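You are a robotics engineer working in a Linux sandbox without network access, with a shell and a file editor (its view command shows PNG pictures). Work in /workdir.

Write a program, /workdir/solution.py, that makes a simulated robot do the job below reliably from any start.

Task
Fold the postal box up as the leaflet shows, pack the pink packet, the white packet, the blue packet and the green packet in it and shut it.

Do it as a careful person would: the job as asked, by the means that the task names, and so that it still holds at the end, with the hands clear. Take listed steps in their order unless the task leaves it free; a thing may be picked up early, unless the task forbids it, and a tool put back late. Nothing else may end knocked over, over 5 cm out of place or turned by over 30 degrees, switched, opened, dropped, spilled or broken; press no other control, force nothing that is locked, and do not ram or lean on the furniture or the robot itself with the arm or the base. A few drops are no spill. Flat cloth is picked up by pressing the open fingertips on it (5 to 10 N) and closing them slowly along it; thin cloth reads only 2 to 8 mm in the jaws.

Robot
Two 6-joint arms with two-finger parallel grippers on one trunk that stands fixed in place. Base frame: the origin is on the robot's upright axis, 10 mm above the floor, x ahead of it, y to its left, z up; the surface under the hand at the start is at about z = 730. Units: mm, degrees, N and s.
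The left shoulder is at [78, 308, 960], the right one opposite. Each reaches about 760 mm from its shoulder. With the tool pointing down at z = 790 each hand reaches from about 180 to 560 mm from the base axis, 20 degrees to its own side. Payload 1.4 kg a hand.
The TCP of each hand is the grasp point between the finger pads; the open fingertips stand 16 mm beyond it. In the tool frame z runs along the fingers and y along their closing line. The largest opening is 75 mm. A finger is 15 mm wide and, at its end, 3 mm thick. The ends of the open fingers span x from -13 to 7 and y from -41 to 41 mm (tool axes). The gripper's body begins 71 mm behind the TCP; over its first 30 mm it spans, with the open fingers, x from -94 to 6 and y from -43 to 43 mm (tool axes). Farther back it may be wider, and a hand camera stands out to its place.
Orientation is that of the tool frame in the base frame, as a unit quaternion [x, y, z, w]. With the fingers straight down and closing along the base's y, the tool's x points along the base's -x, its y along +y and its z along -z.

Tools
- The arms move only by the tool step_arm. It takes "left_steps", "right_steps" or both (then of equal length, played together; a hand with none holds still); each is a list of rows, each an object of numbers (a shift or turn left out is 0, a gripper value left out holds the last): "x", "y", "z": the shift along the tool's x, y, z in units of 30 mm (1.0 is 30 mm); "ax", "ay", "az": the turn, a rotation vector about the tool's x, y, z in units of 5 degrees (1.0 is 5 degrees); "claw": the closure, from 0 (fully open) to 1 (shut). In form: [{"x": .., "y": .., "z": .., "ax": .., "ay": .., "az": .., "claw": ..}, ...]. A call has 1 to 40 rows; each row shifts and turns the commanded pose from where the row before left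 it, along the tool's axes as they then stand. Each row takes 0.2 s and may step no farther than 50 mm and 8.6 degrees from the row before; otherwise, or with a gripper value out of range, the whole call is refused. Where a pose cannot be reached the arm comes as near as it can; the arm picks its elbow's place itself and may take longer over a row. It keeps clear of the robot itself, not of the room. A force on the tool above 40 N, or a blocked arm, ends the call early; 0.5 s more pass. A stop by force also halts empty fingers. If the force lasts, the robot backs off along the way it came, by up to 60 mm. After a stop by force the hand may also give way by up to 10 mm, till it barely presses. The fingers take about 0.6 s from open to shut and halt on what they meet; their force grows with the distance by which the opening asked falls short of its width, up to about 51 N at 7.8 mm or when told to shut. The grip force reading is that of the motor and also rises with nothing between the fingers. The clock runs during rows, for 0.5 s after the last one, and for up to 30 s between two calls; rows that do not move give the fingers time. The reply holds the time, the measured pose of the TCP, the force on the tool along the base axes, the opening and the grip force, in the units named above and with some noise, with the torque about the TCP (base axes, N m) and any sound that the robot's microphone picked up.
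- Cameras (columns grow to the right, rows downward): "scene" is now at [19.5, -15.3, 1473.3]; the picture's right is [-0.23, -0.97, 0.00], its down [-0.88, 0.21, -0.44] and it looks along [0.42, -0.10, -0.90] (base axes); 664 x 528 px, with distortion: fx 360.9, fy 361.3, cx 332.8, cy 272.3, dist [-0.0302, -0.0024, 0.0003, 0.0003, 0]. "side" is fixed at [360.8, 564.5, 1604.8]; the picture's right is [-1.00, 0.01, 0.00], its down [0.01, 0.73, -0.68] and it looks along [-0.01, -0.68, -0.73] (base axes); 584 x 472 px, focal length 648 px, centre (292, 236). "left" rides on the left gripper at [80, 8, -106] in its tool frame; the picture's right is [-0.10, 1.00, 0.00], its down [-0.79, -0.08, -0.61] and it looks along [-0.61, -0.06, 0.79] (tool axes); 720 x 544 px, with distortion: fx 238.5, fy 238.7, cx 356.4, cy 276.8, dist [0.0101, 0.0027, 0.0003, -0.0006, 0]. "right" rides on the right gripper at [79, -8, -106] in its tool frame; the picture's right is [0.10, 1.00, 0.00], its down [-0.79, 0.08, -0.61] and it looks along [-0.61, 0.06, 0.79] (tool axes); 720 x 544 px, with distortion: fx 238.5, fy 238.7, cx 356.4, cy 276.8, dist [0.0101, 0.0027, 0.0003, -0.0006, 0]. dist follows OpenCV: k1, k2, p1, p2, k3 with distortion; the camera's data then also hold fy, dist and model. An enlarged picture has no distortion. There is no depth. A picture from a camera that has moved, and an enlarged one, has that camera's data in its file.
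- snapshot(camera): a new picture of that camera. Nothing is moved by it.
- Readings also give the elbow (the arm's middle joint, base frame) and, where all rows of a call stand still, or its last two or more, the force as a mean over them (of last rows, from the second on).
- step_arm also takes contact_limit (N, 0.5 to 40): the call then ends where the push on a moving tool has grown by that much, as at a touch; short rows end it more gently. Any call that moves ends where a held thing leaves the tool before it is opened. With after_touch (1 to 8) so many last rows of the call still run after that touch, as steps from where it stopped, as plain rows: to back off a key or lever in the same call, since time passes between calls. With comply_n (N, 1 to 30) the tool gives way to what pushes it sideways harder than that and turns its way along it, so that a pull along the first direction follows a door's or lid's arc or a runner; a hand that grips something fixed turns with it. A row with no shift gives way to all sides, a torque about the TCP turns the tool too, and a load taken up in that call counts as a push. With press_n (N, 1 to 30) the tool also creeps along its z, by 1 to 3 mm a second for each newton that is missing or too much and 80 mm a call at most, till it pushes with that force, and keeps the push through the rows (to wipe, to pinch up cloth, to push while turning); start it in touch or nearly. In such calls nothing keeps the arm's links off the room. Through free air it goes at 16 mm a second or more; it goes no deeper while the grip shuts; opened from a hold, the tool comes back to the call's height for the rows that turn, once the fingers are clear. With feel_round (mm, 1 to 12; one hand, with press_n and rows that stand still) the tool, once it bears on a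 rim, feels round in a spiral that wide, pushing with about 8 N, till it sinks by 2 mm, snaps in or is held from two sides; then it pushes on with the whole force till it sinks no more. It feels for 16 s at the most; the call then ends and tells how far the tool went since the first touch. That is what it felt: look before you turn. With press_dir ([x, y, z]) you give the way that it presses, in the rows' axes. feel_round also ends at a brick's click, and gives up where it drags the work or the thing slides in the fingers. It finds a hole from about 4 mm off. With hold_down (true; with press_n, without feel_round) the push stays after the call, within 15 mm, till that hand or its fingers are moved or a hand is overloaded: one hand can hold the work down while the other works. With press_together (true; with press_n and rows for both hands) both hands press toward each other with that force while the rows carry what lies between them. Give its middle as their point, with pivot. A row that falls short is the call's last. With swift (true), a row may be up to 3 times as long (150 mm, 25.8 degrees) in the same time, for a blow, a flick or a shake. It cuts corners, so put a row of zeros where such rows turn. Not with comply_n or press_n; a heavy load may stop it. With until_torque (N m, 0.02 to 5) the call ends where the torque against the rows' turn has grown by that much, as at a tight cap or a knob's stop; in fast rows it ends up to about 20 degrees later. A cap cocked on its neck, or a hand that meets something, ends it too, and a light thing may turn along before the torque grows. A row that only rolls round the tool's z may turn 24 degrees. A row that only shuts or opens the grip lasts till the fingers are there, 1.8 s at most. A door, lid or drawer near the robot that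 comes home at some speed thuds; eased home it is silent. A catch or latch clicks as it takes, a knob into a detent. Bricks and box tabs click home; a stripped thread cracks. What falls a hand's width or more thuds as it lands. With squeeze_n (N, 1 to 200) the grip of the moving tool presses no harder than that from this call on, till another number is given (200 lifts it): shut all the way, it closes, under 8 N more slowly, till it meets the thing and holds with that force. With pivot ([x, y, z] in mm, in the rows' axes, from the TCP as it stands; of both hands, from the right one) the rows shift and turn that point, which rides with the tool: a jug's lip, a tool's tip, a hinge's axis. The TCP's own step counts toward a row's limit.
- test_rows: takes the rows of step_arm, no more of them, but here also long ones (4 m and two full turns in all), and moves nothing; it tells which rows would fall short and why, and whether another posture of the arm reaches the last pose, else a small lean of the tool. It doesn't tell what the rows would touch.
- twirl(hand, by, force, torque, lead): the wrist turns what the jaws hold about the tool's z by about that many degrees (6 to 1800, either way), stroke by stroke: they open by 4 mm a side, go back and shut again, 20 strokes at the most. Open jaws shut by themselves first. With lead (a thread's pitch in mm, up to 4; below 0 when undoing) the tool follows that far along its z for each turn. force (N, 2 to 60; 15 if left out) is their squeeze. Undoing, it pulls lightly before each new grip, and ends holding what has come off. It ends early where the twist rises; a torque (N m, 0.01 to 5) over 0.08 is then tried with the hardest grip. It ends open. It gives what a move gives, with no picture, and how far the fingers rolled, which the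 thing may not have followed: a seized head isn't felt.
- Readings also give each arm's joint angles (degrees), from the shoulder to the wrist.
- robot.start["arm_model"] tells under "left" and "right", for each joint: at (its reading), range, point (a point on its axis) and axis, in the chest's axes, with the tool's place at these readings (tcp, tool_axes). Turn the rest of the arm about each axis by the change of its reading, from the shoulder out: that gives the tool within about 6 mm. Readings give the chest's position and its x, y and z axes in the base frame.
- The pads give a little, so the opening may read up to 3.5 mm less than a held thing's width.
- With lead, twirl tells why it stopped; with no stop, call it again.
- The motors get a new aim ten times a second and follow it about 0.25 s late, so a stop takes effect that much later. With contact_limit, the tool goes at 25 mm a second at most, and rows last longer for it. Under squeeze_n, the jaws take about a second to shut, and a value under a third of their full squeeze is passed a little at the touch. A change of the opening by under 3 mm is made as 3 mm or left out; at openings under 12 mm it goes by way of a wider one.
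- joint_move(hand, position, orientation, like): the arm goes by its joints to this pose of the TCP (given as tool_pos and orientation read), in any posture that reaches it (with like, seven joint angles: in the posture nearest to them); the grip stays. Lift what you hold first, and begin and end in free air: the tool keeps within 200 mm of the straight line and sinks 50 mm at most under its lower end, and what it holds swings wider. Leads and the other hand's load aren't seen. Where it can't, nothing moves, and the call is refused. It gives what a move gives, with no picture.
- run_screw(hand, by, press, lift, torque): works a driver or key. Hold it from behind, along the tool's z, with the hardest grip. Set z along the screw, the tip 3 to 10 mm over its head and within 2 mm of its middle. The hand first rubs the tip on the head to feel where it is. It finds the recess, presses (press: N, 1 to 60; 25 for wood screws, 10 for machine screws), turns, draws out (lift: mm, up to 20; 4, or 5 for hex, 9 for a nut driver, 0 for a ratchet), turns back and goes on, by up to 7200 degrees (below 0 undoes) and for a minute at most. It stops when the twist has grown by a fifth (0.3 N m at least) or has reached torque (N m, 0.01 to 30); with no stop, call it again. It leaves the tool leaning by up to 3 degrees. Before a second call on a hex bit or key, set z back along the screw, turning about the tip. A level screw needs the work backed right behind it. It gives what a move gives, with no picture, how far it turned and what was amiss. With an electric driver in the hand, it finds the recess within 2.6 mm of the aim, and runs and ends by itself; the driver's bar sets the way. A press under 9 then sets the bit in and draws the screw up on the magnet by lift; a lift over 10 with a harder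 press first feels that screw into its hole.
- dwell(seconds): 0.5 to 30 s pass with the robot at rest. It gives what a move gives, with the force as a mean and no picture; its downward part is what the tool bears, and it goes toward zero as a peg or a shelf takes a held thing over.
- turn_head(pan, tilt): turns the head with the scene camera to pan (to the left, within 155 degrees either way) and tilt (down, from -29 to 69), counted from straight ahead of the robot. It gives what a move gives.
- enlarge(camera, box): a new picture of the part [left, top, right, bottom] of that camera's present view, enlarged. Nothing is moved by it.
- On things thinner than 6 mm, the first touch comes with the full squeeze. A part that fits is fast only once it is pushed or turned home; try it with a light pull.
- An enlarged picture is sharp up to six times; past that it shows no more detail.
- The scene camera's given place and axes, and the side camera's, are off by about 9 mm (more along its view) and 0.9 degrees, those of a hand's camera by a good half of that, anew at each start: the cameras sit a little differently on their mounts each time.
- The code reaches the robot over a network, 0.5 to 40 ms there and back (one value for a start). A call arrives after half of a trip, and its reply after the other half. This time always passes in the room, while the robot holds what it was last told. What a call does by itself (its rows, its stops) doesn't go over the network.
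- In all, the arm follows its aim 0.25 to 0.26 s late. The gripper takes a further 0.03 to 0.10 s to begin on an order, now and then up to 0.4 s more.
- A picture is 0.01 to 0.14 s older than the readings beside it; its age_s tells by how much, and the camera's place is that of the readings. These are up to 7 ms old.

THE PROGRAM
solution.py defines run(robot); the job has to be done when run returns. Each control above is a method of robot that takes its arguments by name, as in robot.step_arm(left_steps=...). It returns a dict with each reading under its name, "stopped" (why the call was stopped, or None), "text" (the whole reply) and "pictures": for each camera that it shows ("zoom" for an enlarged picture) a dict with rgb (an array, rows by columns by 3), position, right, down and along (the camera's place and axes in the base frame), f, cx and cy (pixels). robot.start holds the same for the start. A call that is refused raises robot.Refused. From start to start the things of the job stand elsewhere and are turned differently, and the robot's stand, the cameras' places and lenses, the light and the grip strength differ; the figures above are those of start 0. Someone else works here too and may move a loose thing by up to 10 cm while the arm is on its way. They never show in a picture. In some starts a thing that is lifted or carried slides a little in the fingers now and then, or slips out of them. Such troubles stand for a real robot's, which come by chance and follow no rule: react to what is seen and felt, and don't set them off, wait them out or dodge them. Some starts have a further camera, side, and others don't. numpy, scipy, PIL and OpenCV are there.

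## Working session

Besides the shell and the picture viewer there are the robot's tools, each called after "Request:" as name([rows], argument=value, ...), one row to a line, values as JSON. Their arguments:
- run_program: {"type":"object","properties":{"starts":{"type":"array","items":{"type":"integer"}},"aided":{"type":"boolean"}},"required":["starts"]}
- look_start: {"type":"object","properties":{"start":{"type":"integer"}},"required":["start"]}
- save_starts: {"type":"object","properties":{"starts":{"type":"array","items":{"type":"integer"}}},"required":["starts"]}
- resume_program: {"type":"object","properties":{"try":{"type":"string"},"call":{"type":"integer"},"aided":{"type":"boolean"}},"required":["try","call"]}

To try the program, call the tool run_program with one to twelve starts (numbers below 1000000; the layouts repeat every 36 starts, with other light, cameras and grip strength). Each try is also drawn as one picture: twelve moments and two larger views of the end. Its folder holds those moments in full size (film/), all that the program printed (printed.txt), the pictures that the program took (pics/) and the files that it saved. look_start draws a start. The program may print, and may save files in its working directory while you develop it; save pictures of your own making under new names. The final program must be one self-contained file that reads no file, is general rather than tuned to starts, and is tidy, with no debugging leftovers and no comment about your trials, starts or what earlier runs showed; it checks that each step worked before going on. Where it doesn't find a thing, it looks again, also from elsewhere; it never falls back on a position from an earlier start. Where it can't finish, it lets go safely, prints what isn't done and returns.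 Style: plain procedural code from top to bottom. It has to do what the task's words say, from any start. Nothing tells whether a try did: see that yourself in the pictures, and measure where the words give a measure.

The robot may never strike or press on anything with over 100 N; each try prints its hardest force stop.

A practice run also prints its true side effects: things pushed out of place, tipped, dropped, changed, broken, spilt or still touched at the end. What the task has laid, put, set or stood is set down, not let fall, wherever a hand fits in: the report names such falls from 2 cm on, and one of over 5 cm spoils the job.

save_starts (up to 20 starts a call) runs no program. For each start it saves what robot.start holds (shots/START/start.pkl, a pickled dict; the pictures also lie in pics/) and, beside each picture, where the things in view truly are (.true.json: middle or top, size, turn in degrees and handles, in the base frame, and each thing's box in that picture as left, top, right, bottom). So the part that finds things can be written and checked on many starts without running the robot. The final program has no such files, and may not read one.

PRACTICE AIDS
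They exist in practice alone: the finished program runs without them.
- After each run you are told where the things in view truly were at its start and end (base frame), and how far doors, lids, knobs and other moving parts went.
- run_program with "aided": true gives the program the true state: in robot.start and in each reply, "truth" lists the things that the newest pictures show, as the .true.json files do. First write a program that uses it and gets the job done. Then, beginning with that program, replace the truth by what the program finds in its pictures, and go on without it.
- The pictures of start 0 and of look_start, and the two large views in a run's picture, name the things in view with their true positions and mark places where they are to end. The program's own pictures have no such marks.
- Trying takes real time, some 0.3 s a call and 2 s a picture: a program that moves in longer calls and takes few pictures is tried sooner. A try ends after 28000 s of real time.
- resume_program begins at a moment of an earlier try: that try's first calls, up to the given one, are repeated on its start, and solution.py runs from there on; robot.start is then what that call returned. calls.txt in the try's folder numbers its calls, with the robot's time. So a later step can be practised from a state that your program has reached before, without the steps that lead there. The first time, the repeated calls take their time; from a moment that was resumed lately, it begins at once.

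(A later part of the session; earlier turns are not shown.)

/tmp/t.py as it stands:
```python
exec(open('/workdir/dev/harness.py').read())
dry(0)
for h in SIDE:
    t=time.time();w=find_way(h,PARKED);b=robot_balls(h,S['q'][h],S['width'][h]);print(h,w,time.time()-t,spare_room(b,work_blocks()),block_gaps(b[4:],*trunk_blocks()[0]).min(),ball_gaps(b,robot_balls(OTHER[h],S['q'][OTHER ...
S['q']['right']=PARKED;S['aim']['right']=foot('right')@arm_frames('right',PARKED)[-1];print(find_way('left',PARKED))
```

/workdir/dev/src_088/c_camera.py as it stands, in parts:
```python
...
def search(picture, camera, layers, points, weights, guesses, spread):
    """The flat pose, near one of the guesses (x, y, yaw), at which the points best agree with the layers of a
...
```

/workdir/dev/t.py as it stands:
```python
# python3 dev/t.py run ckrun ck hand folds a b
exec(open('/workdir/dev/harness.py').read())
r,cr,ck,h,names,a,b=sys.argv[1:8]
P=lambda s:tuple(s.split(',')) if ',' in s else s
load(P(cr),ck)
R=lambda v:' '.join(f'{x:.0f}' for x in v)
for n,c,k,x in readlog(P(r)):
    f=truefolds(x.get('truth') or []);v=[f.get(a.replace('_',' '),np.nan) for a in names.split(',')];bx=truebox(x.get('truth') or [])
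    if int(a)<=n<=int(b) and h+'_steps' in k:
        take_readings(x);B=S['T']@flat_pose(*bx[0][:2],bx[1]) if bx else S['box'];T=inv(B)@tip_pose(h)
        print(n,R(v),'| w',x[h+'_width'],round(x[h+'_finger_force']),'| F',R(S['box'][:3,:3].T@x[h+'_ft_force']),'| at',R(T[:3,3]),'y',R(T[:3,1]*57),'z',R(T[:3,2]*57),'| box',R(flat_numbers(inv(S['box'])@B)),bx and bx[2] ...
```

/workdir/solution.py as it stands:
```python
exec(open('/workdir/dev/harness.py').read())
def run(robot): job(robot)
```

```bash
cd /workdir; cat /tmp/dryall.txt; cat > dev/s <<'EOF'
#!/usr/bin/env python3
# compact view of a run's o.txt: dev/s run start [from_call]
import sys,glob,re
for d in sorted(glob.glob(f'/workdir/runs/{int(sys.argv[1]):03d}_start{sys.argv[2] if len(sys.argv)>2 else "*"}')):
    out=[];a=int(sys.argv[3]) if len(sys.argv)>3 else 0;b=int(sys.argv[4]) if len(sys.argv)>4 else 1e9
    for l in open(d+'/o.txt'):
        m=re.match(r'\[(\d+)\] (\S+) ?(.*)',l)
        if not m or not a<=int(m[1])<=b: continue
        n,k,r=m.groups();r=re.sub(r'(\d)\.\d*',r'\1',r.replace('array','')) if k not in('look','pinch','down') else r;r=re.sub(r'[ ,]+',' ',re.sub(r"[()']",'',r)).replace('[ ','[').replace(' ]',']')
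        if k in('land','CHECKPOINT','pinch') or 'left the tool' in r or (k=='TEXT' and 'reach' in r): continue
        if k=='look':
            e=re.search(r'err (\[.*?\]|False) (\S+) (\S+) ?(.*)',r);v=[abs(float(x)) for x in e[1].strip('[]').split()] if e[1]!='False' else [0]
            f=re.sub(r'(-?\d+)/(-?\d+)',lambda m:m[1] if abs(int(m[1])-int(m[2]))<4 else m[0],e[4])
            out.append(f+(f' ERR{e[1]}@{n}' if max(v)>2.5 else '')+(f' low{e[2]},{e[3]}' if float(e[2])<.5 or float(e[3])<.25 else '')+';')
        elif k in('lift','nip','push','lead','roll','shut'): out.append(k+r[0].upper()+r.split()[1])
        elif k=='DONE': out.append(f'<{r.split()[0]}@{n} {r.split()[-1]}s>\n' if r.split()[0] in('0','4','5','6','7','11','12') else '')
        elif k=='tow': out.append('tow'+(' NONE' if 'None' in r else '')+(' '+r[r.rindex('['):] if not r.endswith('[]') else ''))
        elif k=='place': out.append('place'+' '.join(r.split()[:4]))
        else: out.append(f'{k}@{n} '*(k in('STOPPED','GIVEUP'))+(k+' ')*(k not in('STOPPED','GIVEUP','TEXT'))+r[:90])
    print(d[14:],' '.join(out))
EOF
chmod +x dev/s; dev/s 90
```

```text
090_start37 blank 85 leaflet [731 -320 -109] 130 cal left 11 24 cal right 11 35 liftR55 RS 18; liftR55 RS 33; nipR55 RS 58; nipR55 RS 74; nipR56 RS 76; nipR56 RS 78; liftR53 LS 0; liftR53 STOPPED@242 stopped in row 3 right hand: the force on the tool passed its limit at 45 N the readings a LS 17; liftR55 LS 31; nipR56 LS 55; nipR58 LS 71; nipR59 LS 75; nipR59 LS 78; nipR59 LS 78; <0@380 506s>
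 place[470 -210 96] 20 aside pink [407 38 31] left [440 600 38] 58 there pink [2 1 -1] 86 grip pink left 57 44 put pink 44 [686 493 7] [687 491 5] aside green [570 18 109] left [540 590 31] 53 there green [-2 -1 -2] 77 grip green left 53 41 put green 41 [738 403 10] [738 403 6] tow RS 78; pushL37 LS 69 LFE 76;  pushL47 RS 69 RFE 76;  place[470 -110 78] 36 tow RS 78; pushR44 LS 67 LBE 79;  pushR46 RS 68 RBE 78; <4@531 806s>
 LS 79; RS 79; place[470 -210 102] 39 tow RS 79; liftR54 inner 14; pushL41 front 48 top 1 inner 20; place[450 -90 84] 43 tow RS 79; LS 79; place[530 -50 72] 19 aside blue [525 140 80] left [600 160 -14] 35 there blue [-50 -32 2] 74 packet unseen blue 57 aside blue [525 140 80] left [600 160 -14] 35 there blue [-44 -43 11] 38 packet unseen blue 57 aside blue [525 140 80] left [600 160 -14] 35 there blue [-51 -40 35] 34 packet unseen blue 57 aside blue [525 140 80] left [600 160 -14] 35 there blue [-49 -42 14] 40 packet unseen blue 57 aside blue [525 140 80] left [600 160 -14] 35 there blue [-52 -39 35] 34 packet unseen blue 57 aside blue [525 140 80] left [600 160 -14] 35 there blue [-49 -42 14] 39 packet unseen blue 57 aside blue [525 140 80] left [600 160 -14] 35 there blue [-51 -40 36] 34 packet unseen blue 57 aside blue [525 140 80] left [600 160 -14] 35 there blue [-50 -41 32] 35 packet unseen blue 57 aside blue [525 140 80] left [600 160 -14] 35 there blue [-50 -41 35] 35 packet unseen blue 57 aside blue [525 140 80] left [600 160 -14] 35 there blue [-51 -39 32] 34 tow RS 79; leadL27 front 49 top 45 inner 17; place[450 -90 84] 43 tow RS 79; LS 79; rollL41 front 51 top 45 inner 25; rollL41 front 52 top 45 inner 26; rollL41 STOPPED@820 stopped in row 2 right hand: the force on the tool passed its limit at 40 N the readings a front 52 top 45 inner 26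; rollL34 down 8.9 26.4 [89.1 43.5 23.1] [90.0 69.2 110.8] down 8.9 23.1 [88.8 42.8 21.8] [90.0 69.5 110.6] down 9.2 13.6 [89.9 41. 23.1] [90.0 71.8 108.3] down 8.9 26.3 [89.6 45.1 22.3] [90.0 69.1 110.9] down 8.9 23.1 [89.3 43.2 23.3] [90.0 69.6 110.4] down 8.5 50.1 [88.7 42.9 23.6] [90.0 68.7 111.3] down 8.9 30.6 [88.5 44.1 22.7] [90.0 69.8 110.3] down 8.9 23.8 [89.4 45.4 22.7] [90.0 70.2 109.8] down 8.9 32.4 [88.5 44.9 23.] [90.0 70.2 109.9] down 8.5 52.6 [87.6 45.6 22.4] [90.0 70.0 110.1] down 9.2 11.9 [89. 46. 20.6] [90.0 76.3 104.0] down 8.9 30.5 [86.8 45.3 26.7] [89.7 75.9 104.4] down 8.5 53.5 [86.7 45.1 25.] [89.7 75.9 104.4] down 8.9 32.6 [87.5 45. 23.9] [89.8 75.4 104.9] front 90 top 75 inner 104 ERR[2.7 0.7 -0.1]@941; <5@941 1525s>
 liftR59 flap 18 ERR[2.7 0.7 -0.]@961; liftR59 flap 33; nipR59 flap 52 ERR[4.4 0.5 0.4]@1003; liftR28 RW 19; place[570 -90 60] 39 tow RS 90; liftR51 RW 35; nipR53 RW 67; nipR58 RW 87; liftR54 STOPPED@1112 stopped in row 5 right hand: the arm was blocked hand on something outside; the commanded  STOPPED@1113 stopped in row 8 right hand: the force on the tool passed its limit at 48 N the readings a LW 19; liftR56 LW 32; nipR58 LW 67; nipR59 LW 91; <6@1187 1909s>
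 leadR34 back 6 lid 10; leadR31 back 7 lid 11; leadR30 back 8 lid 12; leadR30 back 8 lid 13; leadR30 back 8 lid 12; leadR30 back 9 lid 13; GIVEUP@1340 the back wall does not come up
090_start62 blank 78 leaflet [460 -300 -131] 100 leaflet [460 -301 -131] 102 leaflet [460 -302 -131] 92 cal left 11 39 cal right 11 39 liftR58 RS 0; liftR58 RS 4; liftR58 RS 3; liftR58 STOPPED@157 stopped in row 5 right hand: the force on the tool passed its limit at 40 N the readings a RS 6; liftR59 RS 20; liftR59 RS 35; nipR59 RS 58; nipR59 RS 73; nipR59 RS 75; nipR59 RS 77; nipR59 RS 78; place[330 -50 72] 41 tow RS 78; liftR59 LS 0; liftR59 LS 0; liftR59 LS 0; liftR59 LS 14; liftR59 LS 28; liftR59 LS 45; nipR59 LS 62; nipL58 LS 75; nipL59 LS 77; nipL59 LS 77; nipL59 LS 78; nipL59 LS 78; <0@574 811s>
 pushL45 LS 68 LFE 76;  place[350 -10 72] 38 tow LS 79; pushL45 RS 69 RFE 76;  pushR44 LS 74 LBE 80;  place[430 -90 30] 25 tow LS 79; pushL31 RS 75 RBE 83; <4@702 1150s>
 RS 79; place[330 -130 60] 40 tow LS 79; liftL55 inner 16; pushL40 front 48 top 1 inner 19; LS 79; RS 79; leadL28 front 33 top 52 inner 17; rollL39 front 46 top 52 inner 33; rollL40 down 9.9 10.4 [94.2 -2.6 18.8] [89.9 69.4 109.2] down 8.9 25.0 [94.3 -2.6 22.3] [90.4 70.5 109.6] down 9.2 8.4 [94.4 -3.3 20.3] [90.2 78.1 102.2] heard: click click down 9.2 13.8 [94.4 -1.9 20.5] [90.2 79.9 100.5] front 90 top 79 inner 100; <5@912 1466s>
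 place[390 10 66] 43 tow front 90; liftR46 flap 18; liftR45 flap 35; nipR54 flap 57; place[510 -30 42] 36 tow RS 91; liftR46 RW 18; liftR38 RW 34; nipR55 RW 72; nipR59 RW 91; place[390 10 66] 43 tow RS 91; liftR58 LW 0; liftR58 LW 15; liftR59 LW 26; liftR58 LW 38; nipR58 LW 74; nipR59 LW 90; <6@1212 1952s>
 place[430 30 72] 37 tow RS 91; leadR42 back 9 lid 6; pushR7 back 25 lid 7; <7@1276 2063s>
 there pink [5 3 1] 80 grip pink left 25 42 put pink 42 [22 32 20] [22 35 15]  there white [-2 1 0] 88 grip white left 44 42 put white 42 [-46 45 11] [-46 43 11]  there blue [-4 5 1] 86 grip blue left 57 45 put blue 45 [22 -48 6] [24 -51 5]  place[428 27 73] -99 draw green 82 [707 40 -120] [612 143 -120] there green [-1 1 -2] 78 place[428 27 73] -99 draw green 82 [711 39 -120] [616 142 -120] there green [-0 0 -5] 77 place[428 27 73] -99 draw green 82 [710 39 -120] [615 142 -120] there green [0 0 2] 78 place[428 27 73] -99 draw green 74 [718 35 -120] [623 138 -120] there green [-1 0 1] 78 place[428 27 73] -99 draw green 75 [718 35 -120] [623 138 -120] there green [-0 0 -1] 77 place[428 27 73] -99 draw green 75 [718 35 -120] [623 138 -120] there green [-0 -1 -5] 78 place[428 27 73] -99 draw green 74 [718 35 -120] [623 138 -120] there green [0 1 -1] 78 place[428 27 73] -99 draw green 74 [718 35 -120] [623 138 -120] there green [1 0 -1] 78 place[428 27 73] -99 draw green 75 [718 35 -120] [623 138 -120] there green [0 0 -7] 78 place[428 27 73] -99 draw green 75 [718 35 -120] [623 138 -120] there green [0 -0 -0] 77 GIVEUP@1385 the green packet is not in the box
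```

```bash
cd /workdir; cat /tmp/dryall.txt; for s in 62 37; do grep -e land -e look runs/090_start$s/o.txt | sed 's/look.*\] [0-9.]* [0-9.]* //' | awk '/land/{l=$0; next}{split($NF,a,"/"); if (a[1]<21 && l) print l, $(NF-1), a[1]; l=""}' | sed 's/  */ /g; s/land//' | tr '\n' '|'; echo; done; python3 dev/t.py 90,62 90,62 cal right right_side 82 92;  python3 dev/t.py 90,37 90,37 cal right right_side 80 90
```

```text
[93]  [-3.2 -0.7 2.1] RS 0|[113]  [ 2.4 -0.4 2.1] RS 4|[133]  [ 0.8 -0.7 2.9] RS 3|[153]  [-0.4 -1.8 2.4] RS 6|[170]  [-1.5 0. 2.3] RS 20|[334]  [0.5 1.6 2.1] LS 0|[352]  [0.3 1.6 2. ] LS 0|[370]  [-0.1 1.3 3.3] LS 0|[388]  [ 1.5 -0. 2.3] LS 14|[729]  [-0.7 0.6 -0.4] inner 16|[928]  [-0.4 3. 2.3] flap 18|[1001]  [0.1 0.3 2.7] RW 18|[1096]  [-0.5 0.3 1.9] LW 0|[1114]  [-1.2 0.1 1.6] LW 15|
[86]  [-3.3 0.7 -0.4] RS 18|[214]  [-1.1 0.1 0.7] LS 0|[232]  [-2.7 -1.5 0.3] LS 17|[569]  [-1.8 0.9 -0.6] inner 14|[945]  [1.2 1. 0.2] flap 18|[1007]  [-1.5 1.3 1. ] RW 19|[1103]  [-0.3 0.3 1.2] LW 19|
83 0 | w 0.0 35 | F 5 -1 -1 | at -116 -3 85 y 55 -14 1 z -7 -29 -49 | box 0 -0 0 0 
86 0 | w 0.0 34 | F -10 1 -1 | at 84 55 63 y 53 -19 -8 z -14 -20 -52 | box 0 -0 0 0 
89 nan | w 0.0 35 | F -1 -3 3 | at -373 -132 298 y 57 -3 1 z 0 -14 -55 | box 0 -0 0 0 
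90 nan | w 74.9 0 | F 0 -1 -0 | at -373 -130 298 y 57 -3 1 z 0 -13 -55 | box 0 -0 0 0 
91 0 | w 74.9 0 | F -4 -0 2 | at 19 132 57 y -0 57 -2 z -0 -2 -57 | box 0 -0 0 0 
92 0 | w 74.9 0 | F 0 1 2 | at 23 132 9 y -0 57 -2 z 1 -2 -57 | box 0 -0 0 0 
82 nan | w 0.0 41 | F 1 -3 2 | at -330 23 308 y 56 -8 1 z -1 -17 -55 | box 0 -0 -0 0 
83 nan | w 75.1 0 | F 1 -3 2 | at -331 25 307 y 56 -8 1 z -1 -16 -55 | box 0 -0 -0 0 
84 0 | w 75.1 0 | F -1 0 2 | at 3 132 59 y -0 57 -2 z 17 -1 -54 | box 0 -0 -0 0 
85 0 | w 75.1 0 | F -0 -1 3 | at 3 132 10 y -0 57 -1 z 17 -1 -54 | box 0 -0 -0 0 
86 0 | w 74.7 0 | F -2 2 9 | at 2 133 3 y 0 57 -2 z 17 -2 -54 | box 0 -0 -0 0 
87 0 | w 75.1 0 | F -0 -1 25 | at -4 137 1 y 0 57 -1 z 16 -1 -55 | box 0 -0 -0 0 
88 -0 | w 57.4 11 | F -1 4 26 | at -4 127 -1 y 0 57 -1 z 15 -1 -55 | box -0 2 -0 0 
89 1 | w 56.2 21 | F -2 7 27 | at -1 124 2 y 0 57 -2 z 15 -2 -55 | box -0 2 -0 0 
90 4 | w 55.1 21 | F -0 8 28 | at -1 124 3 y 0 57 1 z 16 1 -55 | box -0 2 -0 0 
```

```bash
cd /workdir; python3 dev/t.py 90,62 90,62 cal right right_side 93 100 | cut -d'|' -f1-4;  python3 dev/t.py 90,62 90,62 cal right right_side 113 122| cut -d'|' -f1-4; python3 dev/t.py 90,62 90,62 cal right right_side 133 141| cut -d'|' -f1-4; python3 dev/t.py 90,62 90,62 cal right left_side 334 339| cut -d'|' -f1-4; ps aux | grep -c dry.py; ls /tmp/dry
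```

```text
93 0 | w 74.9 0 | F -3 -0 6 | at 24 131 4 y 0 57 -2 z 1 -2 -57 
94 0 | w 74.9 0 | F -2 -0 26 | at 23 133 2 y -0 57 -2 z 0 -2 -57 
95 0 | w 58.7 22 | F 3 2 26 | at 21 125 2 y -0 57 -2 z -0 -2 -57 
96 0 | w 58.7 21 | F 3 7 27 | at 22 123 2 y -0 57 -3 z 0 -3 -57 
97 5 | w 58.4 27 | F 0 7 26 | at 23 122 4 y -0 57 1 z 0 1 -57 
98 0 | w 45.2 0 | F -2 5 25 | at 23 121 6 y -0 57 6 z 0 6 -57 
99 0 | w 41.2 0 | F -2 6 26 | at 23 117 9 y -0 55 15 z 0 15 -55 
100 0 | w 38.6 0 | F -3 6 26 | at 24 114 11 y 0 52 24 z 0 24 -52 
113 0 | w 74.6 0 | F -2 1 7 | at 29 131 4 y -0 57 -1 z 1 -1 -57 
114 0 | w 74.6 0 | F 1 0 25 | at 28 133 3 y 0 57 -1 z 1 -1 -57 
115 0 | w 58.7 22 | F 1 5 27 | at 28 124 2 y -0 57 -2 z 1 -2 -57 
116 1 | w 58.7 21 | F 1 6 27 | at 29 122 2 y -0 57 -2 z 1 -2 -57 
117 4 | w 58.4 27 | F 1 5 26 | at 28 122 4 y -0 57 1 z 1 1 -57 
118 11 | w 58.1 25 | F -1 7 26 | at 29 121 6 y -0 57 5 z 1 5 -57 
119 4 | w 41.6 0 | F -1 3 26 | at 30 119 9 y -0 55 15 z 1 15 -55 
120 4 | w 37.0 0 | F -2 6 27 | at 30 114 11 y -0 52 24 z 1 24 -52 
121 4 | w 68.0 0 | F 3 0 24 | at 29 138 5 y 0 57 2 z 1 2 -57 
122 4 | w 68.0 0 | F 1 1 -1 | at 30 135 7 y 1 57 1 z 2 1 -57 
133 4 | w 74.9 0 | F 0 -2 8 | at 28 131 4 y 0 57 -3 z 1 -3 -57 
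134 4 | w 74.9 0 | F 4 -1 28 | at 25 133 1 y 0 57 -2 z 0 -2 -57 
135 4 | w 59.4 21 | F -2 4 26 | at 27 123 2 y 0 57 -3 z 1 -3 -57 
136 4 | w 59.4 21 | F 1 6 27 | at 26 122 2 y 0 57 -3 z 0 -3 -57 
137 11 | w 50.2 17 | F 3 6 26 | at 28 125 5 y 0 57 2 z 1 2 -57 
138 17 | w 47.9 14 | F 0 7 27 | at 28 124 7 y 0 57 7 z 0 7 -57 
139 4 | w 41.6 0 | F -3 7 26 | at 25 123 9 y 1 55 17 z -0 17 -55 
140 4 | w 37.3 0 | F -3 7 26 | at 24 120 11 y 1 51 25 z 0 25 -51 
141 3 | w 68.0 0 | F 3 1 25 | at 20 142 5 y 1 57 3 z -1 3 -57 
334 0 | w 74.9 0 | F 0 1 5 | at 1 -131 4 y 0 57 2 z 1 2 -57 
335 0 | w 74.9 0 | F 2 -1 25 | at 1 -130 2 y 0 57 2 z 1 2 -57 
336 0 | w 61.4 22 | F 4 -5 24 | at 4 -120 2 y -1 57 2 z 2 2 -57 
337 0 | w 61.4 21 | F 0 -5 25 | at 3 -118 0 y -1 57 3 z 1 3 -57 
338 4 | w 49.2 9 | F -0 -5 23 | at 2 -125 3 y 0 57 -1 z 2 -1 -57 
339 10 | w 48.8 19 | F 6 -6 23 | at 1 -123 5 y 0 57 -6 z 2 -6 -57 
4
0
1
11
2
20
24
26
3
4
5
6
ck_back.pkl
ck_backed.pkl
ck_cal.pkl
ck_ears.pkl
ck_front.pkl
ck_hoisted.pkl
ck_hooked.pkl
ck_inner.pkl
ck_nipped.pkl
ck_packed.pkl
ck_parts.pkl
ck_pinched.pkl
ck_pressed.pkl
ck_raised.pkl
ck_shut.pkl
ck_sides.pkl
ck_squared.pkl
ck_swung.pkl
ck_towed.pkl
ck_tucked.pkl
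ck_up.pkl
ck_wings.pkl
log.pkl
o.txt
```

```bash
cd /workdir; ls; ls src dev; wc src/*; cat solution.py; cat /tmp/dryall.txt; ps aux | grep -c python
```

```text
dev
pics
runs
shots
solution.py
src
start0
dev:
a.png
b.png
base0.py
c.png
cal25.pkl
cal25b.pkl
do
dry.py
dryall
ed.py
exp.py
fakesurvey.py
h_fold_hook.py
harness.py
hinges.py
kin0.py
looks.py
m0.png
m1.png
m2.png
mont.py
o
ortho.py
rect.py
s
src_063
src_088
steps.py
summ.py
sv_0.pkl
sv_1.pkl
sv_10.pkl
sv_11.pkl
sv_12.pkl
sv_13.pkl
sv_14.pkl
sv_15.pkl
sv_16.pkl
sv_17.pkl
sv_18.pkl
sv_19.pkl
sv_2.pkl
sv_20.pkl
sv_21.pkl
sv_22.pkl
sv_23.pkl
sv_24.pkl
sv_25.pkl
sv_26.pkl
sv_27.pkl
sv_28.pkl
sv_29.pkl
sv_3.pkl
sv_30.pkl
sv_31.pkl
sv_32.pkl
sv_33.pkl
sv_34.pkl
sv_35.pkl
sv_4.pkl
sv_5.pkl
sv_6.pkl
sv_7.pkl
sv_8.pkl
sv_9.pkl
t.py
t1.py
t2.py
t3.py
t_find.py
t_map.py
tr.py
vis0.py

src:
a_geometry.py
b_box.py
c_camera.py
d_move.py
e_room.py
f_start.py
h_fold.py
i_pack.py
j_arrange.py
k_job.py
  183   951  6393 src/a_geometry.py
   99   622  4808 src/b_box.py
  177  1391 10200 src/c_camera.py
  118   654  5073 src/d_move.py
  257  1612 12846 src/e_room.py
  171   944  8510 src/f_start.py
  472  3500 25657 src/h_fold.py
  107   691  5482 src/i_pack.py
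  157   976  7741 src/j_arrange.py
  174   777  6742 src/k_job.py
 1915 12118 93452 total
exec(open('/workdir/dev/harness.py').read())
def run(robot): job(robot)
5
```

```bash
cd /workdir; cat src/a_geometry.py src/b_box.py src/c_camera.py
```

```text
import re
from functools import partial
from itertools import product

import cv2
import numpy as np
from scipy import ndimage
from scipy.optimize import least_squares
from scipy.spatial.distance import cdist
from scipy.spatial.transform import Rotation

inv = np.linalg.inv
norm = np.linalg.norm
EYE = np.eye(4)

# What the program knows at present: readings, calibration, the box and its surroundings.
S = {}


class GiveUp(Exception):
    """A step cannot be done."""


# ---------------------------------------------------------------- rigid transforms

def turn(axis, degrees):
    """4x4 turn(s) about coordinate axis 0, 1 or 2."""
    a = np.radians(degrees)
    m = np.zeros(np.shape(a) + (4, 4)) + EYE
    i, j = (axis + 1) % 3, (axis + 2) % 3
    m[..., i, i] = m[..., j, j] = np.cos(a)
    m[..., j, i] = np.sin(a)
    m[..., i, j] = -np.sin(a)
    return m


def shift(*xyz):
    """4x4 shift(s), from three numbers or an array of vectors."""
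    v = np.asarray(xyz if len(xyz) == 3 else xyz[0], float)
    m = np.zeros(v.shape[:-1] + (4, 4)) + EYE
    m[..., :3, 3] = v
    return m


def motion(x):
    """4x4 from a shift and a rotation vector in degrees."""
    m = shift(x[:3])
    m[:3, :3] = cv2.Rodrigues(np.radians(np.asarray(x[3:6], float)))[0]
    return m


def unmotion(m):
    return np.r_[m[:3, 3], np.degrees(Rotation.from_matrix(m[:3, :3]).as_rotvec())]


def carry(m, points):
    """Points under one transform, or under each of several."""
    return np.asarray(points, float) @ np.swapaxes(m[..., :3, :3], -1, -2) + (m[:3, 3] if m.ndim == 2 else m[..., None, :3, 3])


def unit(v):
    v = np.asarray(v, float)
    return v / (norm(v, axis=-1, keepdims=True) + 1e-9)


def flat_pose(x, y, yaw):
    return shift(np.stack([x, y, 0 * x], -1)) @ turn(2, yaw)


def flat_numbers(m):
    return np.array([m[0, 3], m[1, 3], np.degrees(np.arctan2(m[1, 0], m[0, 0]))])


def grid(*axes):
    return np.stack(np.meshgrid(*axes, indexing="ij"), -1).reshape(-1, len(axes)).astype(float)


def between(a, b, step, turn_step=6.0):
    """Poses along the straight line from a (left out) to b."""
    spin = unmotion(inv(a) @ b)[3:]
    way = b[:3, 3] - a[:3, 3]
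    n = int(max(norm(way) / step, norm(spin) / turn_step)) + 1
    return [shift(way * k / n) @ a @ motion(np.r_[0, 0, 0, spin * k / n]) for k in range(1, n + 1)]


# ---------------------------------------------------------------- the arms

SIDE = {"left": 1, "right": -1}
OTHER = {"left": "right", "right": "left"}
JOINT_LOW = np.array([-148, -88, 2, -88, 2, -118.0])
JOINT_HIGH = np.array([173, 118, 175, 88, 178, 118.0])
TOOL = shift(166.3, 0, -44) @ turn(1, 90)
TIP = shift(0, 0, 14)


def arm_frames(hand, q):
    """Frames of the six links and of the TCP, counted from the arm's foot."""
    s = SIDE[hand]
    q = np.asarray(q, float)
    frames = [turn(2, -s * q[..., 0])]
    for link in (shift(20, 0, 0) @ turn(1, q[..., 1]),
                 shift(0, 0, 264) @ turn(1, q[..., 2] - 90),
                 shift(245, 0, 60) @ turn(1, q[..., 3]),
                 shift(74, 0, 0) @ turn(2, s * (q[..., 4] - 90)),
                 turn(0, -s * q[..., 5]), TOOL):
        frames.append(frames[-1] @ link)
    return frames


def arm_joints(hand, tcp):
    """Joint angles for TCP pose(s) counted from the arm's foot; NaN where out of reach."""
    s = SIDE[hand]
    wrist = tcp @ inv(TOOL)
    x, y, z = np.moveaxis(wrist[..., :3, 3], -1, 0)
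    swing = np.degrees(np.arctan2(y, x))
    m = turn(2, -swing) @ wrist
    yaw = np.arcsin(np.clip(m[..., 1, 0], -1, 1))
    pitch = np.arctan2(-m[..., 2, 0], m[..., 0, 0])
    roll = np.arctan2(-m[..., 1, 2], m[..., 1, 1])
    out = np.hypot(x, y) - 20 - 74 * np.cos(pitch)
    up = z + 74 * np.sin(pitch)
    fore = np.hypot(245, 60)
    c = (out ** 2 + up ** 2 - 264 ** 2 - fore ** 2) / (2 * 264 * fore)
    bend = np.arccos(np.where(np.abs(c) < 1, c, np.nan))
    shoulder = np.degrees(np.arctan2(out, up) - np.arctan2(fore * np.sin(bend), 264 + fore * c))
    elbow = np.degrees(bend + np.arctan2(60, 245))
    return np.stack([-s * swing, shoulder, elbow, np.degrees(pitch) - shoulder - elbow + 90,
                     90 + s * np.degrees(yaw), -s * np.degrees(roll)], -1)


def foot(hand):
    return shift(60, 300 * SIDE[hand], 960)


def weight_torques(hand, q):
    """Rough torque (N m) of the arm's own weight on each joint."""
    f = arm_frames(hand, q)
    masses = [(1, 1.3, (0, 0, 132)), (2, 1.0, (122, 0, 30)), (3, 0.45, (74, 0, 0)),
              (4, 0.35, (10, 0, 0)), (5, 0.6, (75, 0, -10))]
    torques = np.zeros(np.shape(q))
    for link, mass, centre in masses:
        at = f[link] @ np.r_[centre, 1]
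        for j in range(1, min(link, 4) + 1):
            axis = f[j][..., :3, 1] if j < 4 else SIDE[hand] * f[j][..., :3, 2]
            lever = at[..., :3] - f[j][..., :3, 3]
            torques[..., j] += 0.00981 * mass * (axis[..., 1] * lever[..., 0] - axis[..., 0] * lever[..., 1])
    return torques


# An arm's calibration: its foot (6), joint offsets (6), sag per N m (6), camera mount (6).
CAL_MEAN = np.r_[np.zeros(12), 0, 0.05, 0.04, 0.35, 0.9, 0, np.zeros(6)]
CAL_SPREAD = np.r_[12, 12, 15, 1, 1, 1.5, 0.01, 1, 1, 2.5, 2.5, 3,
                   0.001, 0.02, 0.03, 0.2, 0.5, 0.001, 3, 3, 6, 0.4, 0.4, 0.4]


def true_foot(hand, cal):
    return shift(0, 0, -S["table_z"]) @ foot(hand) @ motion(cal[:6])


def true_frames(hand, q, cal=None):
    """Link and TCP frames in the table frame, for joint readings q."""
    cal = S["cal"][hand] if cal is None else cal
    base = true_foot(hand, cal)
    return [base @ f for f in arm_frames(hand, q + cal[6:12] + cal[12:18] * weight_torques(hand, q))]


def tip_pose(hand, q=None):
    """Pose of the point midway between the fingertips, in the table frame."""
    return true_frames(hand, S["q"][hand] if q is None else q)[-1] @ TIP


def tip_joints(hand, tip):
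    """Joint readings at which the fingertips truly have the given pose(s)."""
    cal = S["cal"][hand]
    q = arm_joints(hand, inv(true_foot(hand, cal)) @ np.asarray(tip) @ inv(TIP)) - cal[6:12]
    return q - cal[12:18] * weight_torques(hand, q)


def joint_room(q):
    """Degrees left to the nearest joint limit (a stretched elbow counts as one)."""
    low = JOINT_LOW + [0, 0, 20, 0, 15, 0]
    high = JOINT_HIGH - [0, 0, 0, 0, 15, 0]
    return np.nan_to_num(np.minimum(q - low, high - q), nan=-99).min(-1)
# ---------------------------------------------------------------- the box

# Box frame: origin under the middle of the floor, x to the front wall, y to the right side, z up.
CARD = 3.0
PACKETS = {"pink": (70, 44, 26), "white": (72, 42, 19), "blue": (66, 46, 21), "green": (68, 42, 28)}


def mirrored(half):
    return half + [(x, -y) for x, y in half[::-1]]


def list_panels():
    """name: (parent, point on the crease, way from the crease outward, outline in the flat blank)."""
    panels = {
        "floor": (None, None, None, mirrored([(91.6, 106.5), (-91.6, 106.5)])),
        "front": ("floor", (91.6, 0), (1, 0), mirrored([(139.6, 108), (91.6, 108)])),
        "top": ("front", (139.6, 0), (1, 0), mirrored([(146.4, 103.6), (139.6, 104)])),
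        "inner": ("top", (146.4, 0), (1, 0), mirrored([(192.6, 41.5), (195.5, 43), (195.5, 75), (192.6, 76.5),
                                                       (192.6, 100.8), (146.4, 103.6)])),
        "back": ("floor", (-91.6, 0), (-1, 0), mirrored([(-91.6, 106.5), (-139.6, 106.5)])),
        "lid": ("back", (-139.6, 0), (-1, 0), mirrored([(-139.6, 102.5), (-312.5, 102.5)])),
        "flap": ("lid", (-312.5, 0), (-1, 0), mirrored([(-312.5, 97.4), (-352.3, 85.4)])),
    }
    for s, name in ((1, "right "), (-1, "left ")):
        for part, parent, crease, way, outline in (
                ("side", "floor", (0, 106.5), (0, 1),
                 [(88.2, 106.5), (88.2, 154.5), (-88.2, 154.5), (-88.2, 106.5)]),
                ("front ear", name + "side", (88.2, 131), (1, 0),
                 [(88.2, 110), (148.2, 110), (148.2, 142.5), (128.4, 152.5), (88.2, 152.5)]),
                ("back ear", name + "side", (-88.2, 131), (-1, 0),
                 [(-88.2, 152.5), (-123.4, 152.5), (-143.5, 142.5), (-143.5, 110), (-88.2, 110)]),
                ("wing", "lid", (-226, 102.1), (0, 1),
                 [(-145, 102.5), (-146.8, 109.3), (-155.7, 121.3), (-170.7, 132.2), (-189.5, 142),
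                  (-290.3, 142), (-305.8, 102.5)])):
            panels[name + part] = (parent, (crease[0], s * crease[1]), (way[0], s * way[1]),
                                   [(x, s * y) for x, y in outline][::s])
    return panels


PANELS = list_panels()
# A crease's frame in the flat blank: x along it, y out across its panel, z toward the box's inside.
CREASES = {name: shift(*at, CARD / 2) @ turn(2, np.degrees(np.arctan2(way[1], way[0])) - 90)
           for name, (parent, at, way, _) in PANELS.items() if parent}


def crease_turn(name, degrees):
    return CREASES[name] @ turn(0, degrees) @ inv(CREASES[name])


def panel_poses(box, folds):
    """For each panel, the transform from the flat blank to where the panel now is."""
    poses = {"floor": box}
    for name, (parent, _, _, _) in PANELS.items():
        if parent:
            poses[name] = poses[parent] @ crease_turn(name, folds.get(name, 0.0))
    return poses


def crease_frame(name, folds=None):
    """The crease's frame in the box frame, turned with its panel."""
    return panel_poses(EYE, {**S["folds"], **(folds or {})})[name] @ CREASES[name]


def pose_stack(box, folds):
    return np.array(list(panel_poses(box, folds).values()))


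def list_edges():
    """Frames along the panels' outlines in the flat blank (x along the edge, y outward), and the panel of each."""
    frames, owners = [], []
    for number, (_, _, _, outline) in enumerate(PANELS.values()):
        corners = np.array(outline, float)
        for a, b in zip(corners, np.roll(corners, -1, 0)):
            length, way = norm(b - a), unit(b - a)
            for t in np.linspace(3, length - 3, int(length / 4)) if length > 9 else []:
                frames.append(shift(*a + way * t, CARD / 2) @ turn(2, np.degrees(np.arctan2(-way[1], -way[0]))))
                owners.append(number)
    return np.array(frames), np.array(owners)


def draw_blank():
    """The number of the panel at each millimetre of the flat blank, from (-400, -200) on."""
    numbers = np.full((400, 640), 255, np.uint8)
    for number, (_, _, _, outline) in enumerate(PANELS.values()):
        cv2.fillPoly(numbers, [np.int32(np.round(np.add(outline, (400, 200))))], number)
    return numbers


EDGES, EDGE_PANEL = list_edges()
BLANK = draw_blank()


def panel_hits(poses, points):
    """Where the ray from the origin through each point meets each panel: 1 is at the point, inf is a miss."""
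    eye, goals = carry(inv(poses), [(0, 0, 0)]), carry(inv(poses), points)
    share = (CARD / 2 - eye[..., 2]) / (goals[..., 2] - eye[..., 2] + 1e-9)
    x, y = (np.clip(eye[..., i] + share * (goals[..., i] - eye[..., i]) + middle + 0.5, 0, size).astype(int)
            for i, middle, size in ((0, 400, 639), (1, 200, 399)))
    return np.where((BLANK[y, x] == np.arange(len(poses))[:, None]) & (share > 0), share, np.inf)
# ---------------------------------------------------------------- pictures

def stated_pose(picture):
    """The camera's pose in the base frame, as the robot states it."""
    m = shift(picture["position"])
    axes = np.array([picture["right"], picture["down"], picture["along"]]).T
    m[:3, :3] = Rotation.from_matrix(axes).as_matrix()
    return m


def to_pixels(picture, points):
    """Pixels of points that are given in the camera's frame."""
    z = np.maximum(points[..., 2], 1)
    x, y = points[..., 0] / z, points[..., 1] / z
    if picture.get("dist") is not None:
        k1, k2, p1, p2, k3 = picture["dist"]
        r = np.minimum(x * x + y * y, 4)
        g = 1 + k1 * r + k2 * r * r + k3 * r ** 3
        x, y = (x * g + 2 * p1 * x * y + p2 * (r + 2 * x * x), y * g + p1 * (r + 2 * y * y) + 2 * p2 * x * y)
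    return np.stack([picture["cx"] + picture["f"] * x, picture["cy"] + picture.get("fy", picture["f"]) * y], -1) - 0.5


def sample(image, pixels):
    """Image values at pixel positions of any shape; zero outside the image."""
    xy = np.clip(pixels, -1e4, 1e4).astype(np.float32)
    grid = xy.reshape(-1, xy.shape[-2], 2)
    values = cv2.remap(image, grid[..., 0], grid[..., 1], cv2.INTER_LINEAR)
    return values.reshape(xy.shape[:-1] + image.shape[2:])


# Log ratios of red to green and of green to blue, counted from the table's; tolerance; least log brightness.
HUES = {"table": (0, 0, 0.15, -1.3), "card": (0.44, 0.17, 0.18, -1.5), "white": (0.24, -0.15, 0.13, -0.1),
        "pink": (0.72, -0.3, 0.28, -1.5), "blue": (-0.2, -0.7, 0.45, -1.5), "green": (-0.6, 0.38, 0.48, -1.5)}


def colour_maps(picture):
    """A mask for each of the hues, and how much redder than the table each pixel is."""
    rgb = cv2.GaussianBlur(picture["rgb"].astype(np.float32), (0, 0), 0.8) + 2
    logs = np.log(np.dstack([rgb[..., :2] / rgb[..., 1:], rgb[..., 1]]))
    green = (logs[..., 1] - logs[..., 0] > 0.25) & (logs[..., 0] < -0.1) & (logs[..., 2] > 3)
    table = np.median(logs[green], 0) if green.mean() > 0.02 else np.float32([-0.25, 0.14, 4.4])
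    red, yellow, light = np.moveaxis(logs - table, -1, 0)
    maps = {name: np.float32((np.hypot(red - a, yellow - b) < spread) & (light > least))
            for name, (a, b, spread, least) in HUES.items()}
    return {**maps, "redness": rgb[..., 0] - np.exp(table[0]) * rgb[..., 1], "light": light}


def free_edges(poses):
    """Numbers of the edge frames that a camera at the origin sees against what lies beyond the box."""
    frames = poses[EDGE_PANEL] @ EDGES
    across = unit(np.cross(frames[:, :3, 0], frames[:, :3, 3]))
    across *= np.sign((across * frames[:, :3, 1]).sum(1))[:, None]
    return np.flatnonzero(np.all([np.isinf(panel_hits(poses, frames[:, :3, 3] + d * across)).all(0) for d in (2.5, 5, 8)], 0))


def trace_rim(picture, maps, poses, edges, reach):
    """Where card meets table near those edges. Gives their panels, their points in the flat blank, the pixels
    found and the outward normals there."""
    frames = poses[EDGE_PANEL[edges]] @ EDGES[edges]
    along, outward, normal, middle = np.moveaxis(frames[:, :3], -1, 0)
    half = -CARD / 2 * np.sign((middle * normal).sum(1))[:, None]
    points = middle + half * normal
    at = to_pixels(picture, points)
    out = unit((to_pixels(picture, points + along) - at)[:, ::-1] * [1, -1])
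    out *= np.sign(((to_pixels(picture, points + outward) - at) * out).sum(1))[:, None]
    thick = np.maximum(((to_pixels(picture, middle - half * normal) - at) * out).sum(1), 0)
    steps = np.arange(-reach, reach + 0.1, 0.5)
    n = out[:, None]
    line = at[:, None] + steps[:, None] * n
    drop = sample(maps["redness"], line - 0.75 * n) - sample(maps["redness"], line + 0.75 * n)
    fits = (sample(maps["card"], line - 2.5 * n) > 0.9) & (sample(maps["table"], line + (3 + thick[:, None, None]) * n) > 0.9)
    score = drop * fits * (1 - 0.5 * np.abs(steps) / reach)
    i = np.arange(len(at))
    j = np.clip(score.argmax(1), 1, len(steps) - 2)
    for _ in range(2):
        j = np.clip(j + (drop[i, j + 1] > drop[i, j]) - (drop[i, j - 1] > drop[i, j]).astype(int), 1, len(steps) - 2)
    peak = (drop[i, j + 1] - drop[i, j - 1]) / (2 * drop[i, j] - drop[i, j + 1] - drop[i, j - 1] + 1e-6)
    found = at + (steps[j] + 0.25 * np.clip(peak, -1, 1))[:, None] * out
    good = (score[i, j] > 1.5) & (points[:, 2] > 20)
    return EDGE_PANEL[edges][good], (EDGES[edges, :, 3] + half * (0, 0, 1, 0))[good], found[good], out[good]


def rim_errors(picture, poses, traced):
    panels, points, found, out = traced
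    return ((to_pixels(picture, (poses[panels] @ points[..., None])[:, :3, 0]) - found) * out).sum(1)


def fit_view(picture, view, reaches=(40, 30, 20, 12, 8, 5, 4)):
    """Refine view (box to camera) by the panels that still lie flat; also gives the rim that agrees with it."""
    maps, poses = colour_maps(picture), pose_stack(EYE, S["folds"])
    edges = free_edges(view @ poses)
    edges = edges[poses[EDGE_PANEL[edges], 2, 2] > 0.9995]
    for reach in reaches:
        traced = trace_rim(picture, maps, view @ poses, edges, reach)
        fit = least_squares(lambda x: np.r_[rim_errors(picture, motion(x) @ view @ poses, traced), x * reach / 40],
                            np.zeros(6), loss="cauchy", f_scale=reach / 8, max_nfev=15)
        view = motion(fit.x) @ view
    agree = np.abs(rim_errors(picture, view @ poses, traced)) < 0.7
    return view, tuple(part[agree] for part in traced)


def hand_camera(hand, q, cal=None):
    """True pose of a hand's camera in the table frame."""
    cal = S["cal"][hand] if cal is None else cal
    return true_frames(hand, q, cal)[-1] @ S["mount"][hand] @ motion(cal[18:24])


def fit_arm(hand, sights):
    """Calibrate an arm from (joint readings, picture, traced rim, panel poses) of several views."""
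    qs = np.array([sight[0] for sight in sights])

    def errors(x):
        cameras = inv(hand_camera(hand, qs + np.c_[x[24:] * 0.12, np.zeros((len(qs), 5))],
                                  CAL_MEAN + CAL_SPREAD * x[:24]))
        return np.concatenate([rim_errors(picture, camera @ poses, traced) / 0.6
                               for camera, (_, picture, traced, poses) in zip(cameras, sights)] + [x])

    fit = least_squares(errors, np.r_[(S["cal"][hand] - CAL_MEAN) / CAL_SPREAD, np.zeros(len(qs))], method="lm")
    S["cal"][hand] = CAL_MEAN + CAL_SPREAD * fit.x[:24]
    return 0.6 * np.sqrt(np.mean(fit.fun[:-len(fit.x)] ** 2))


# ---------------------------------------------------------------- finding things with the scene camera

def search(picture, camera, layers, points, weights, guesses, spread):
    """The flat pose, near one of the guesses (x, y, yaw), at which the points best agree with the layers of a
    picture, each point having a weight for each layer. Also gives the agreement."""
    rng = np.random.default_rng(0)
    layers = np.atleast_3d(cv2.GaussianBlur(np.dstack(layers), (0, 0), 1))
    for shrink in 0.65 ** np.arange(8):
        scores = np.concatenate([
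            sample(layers, to_pixels(picture, carry(inv(camera) @ flat_pose(*some.T), points))).reshape(len(some), -1)
            @ np.ravel(weights) for some in np.array_split(guesses, len(guesses) // 500 + 1)])
        best = guesses[np.argsort(-scores)[:12]]
        guesses = np.vstack([best, *best + rng.normal(size=(25, len(best), 3)) * spread * shrink])
    return flat_pose(*best[0]), scores.max()


def search_box(picture, maps, guesses):
    points = grid(np.arange(-420, 250, 18), np.arange(-216, 217, 18), [CARD])
    view = inv(S["scene"]) @ S["box"]
    inside = np.isfinite(panel_hits(pose_stack(view, S["folds"]), carry(view, points))).any(0)
    near = ndimage.binary_dilation(inside.reshape(-1, 25), iterations=2).ravel()
    return search(picture, S["scene"], [maps["card"] - maps["table"]], points[near], (2 * inside[near] - 1) / near.sum(), guesses, (15, 15, 5))


def search_packet(picture, camera, maps, name, near=None):
    """A packet is a block of its colour with a white label on top, and table or card around it."""
    half = np.array(PACKETS[name]) / 2
    points = grid(np.arange(-55, 56, 5), np.arange(-45, 46, 5), [half[2]])
    beyond = (np.abs(points[:, :2]) - half[:2]).max(1)
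    label = (np.abs(points[:, :2]) < (17, 12)).all(1)
    body, ring = (beyond < 0) & ~label, (beyond > 3) & (beyond < 18)
    points[label, 2] *= 2
    weights = np.c_[body / body.sum() - ring / ring.sum(), 0.5 * label / label.sum(), ring / ring.sum() - body / body.sum()]
    spots = grid(np.arange(190, 900, 10), np.arange(-700, 700, 10), [half[2]])
    if near is not None:
        spots = spots[norm(spots[:, :2] - near[:2, 3], axis=1) < 45]
    ground = maps["table"] + maps["card"]
    pixels = to_pixels(picture, carry(inv(camera), spots))
    blob = sample(cv2.blur(maps[name] - ground, (15, 15)) + cv2.blur(ground - maps[name], (45, 45)), pixels)
    guesses = np.vstack([grid([x], [y], np.arange(0, 180, 20)) for x, y, _ in spots[np.argsort(-blob)[:80]]])
    return search(picture, camera, [maps[name], maps["white"], ground], points, weights / 2.5, guesses, (4, 4, 9))


def search_leaflet(picture, maps):
    """The leaflet is a board of 420 by 305 mm that stands near the blank, leans back and faces the robot."""
    points = grid(np.arange(-262.5, 263, 21), np.r_[-40, -25, -8, 8, 25, 40:300:35], [0])
    board = (np.abs(points[:, 0]) < 210) & (points[:, 1] > 0)
    points[points[:, 1] > 0] = carry(turn(0, 60), points[points[:, 1] > 0])
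    guesses = grid(np.arange(150, 900, 35), np.arange(-750, 750, 35), np.arange(-150, -29, 12))
    guesses[:, 2] += np.degrees(np.arctan2(guesses[:, 1], guesses[:, 0]))
    weights = np.c_[1 - 2 * board, 0.3 * board, 2 * board] / np.where(board, board.sum(), (~board).sum())[:, None]
    drawings = np.minimum(cv2.blur(maps["card"], (25, 25)), cv2.blur(maps["white"], (25, 25)))
    from_box = cdist((flat_pose(*guesses.T) @ (0, 76, 0, 1))[:, :3], carry(S["box"], grid((-250, -80, 90), [0], [0]))).min(1)
    return search(picture, S["scene"], [maps["table"], maps["white"] + maps["card"], drawings], points, weights,
                  guesses[(from_box > 200) & (from_box < 600)], (15, 15, 5))
```

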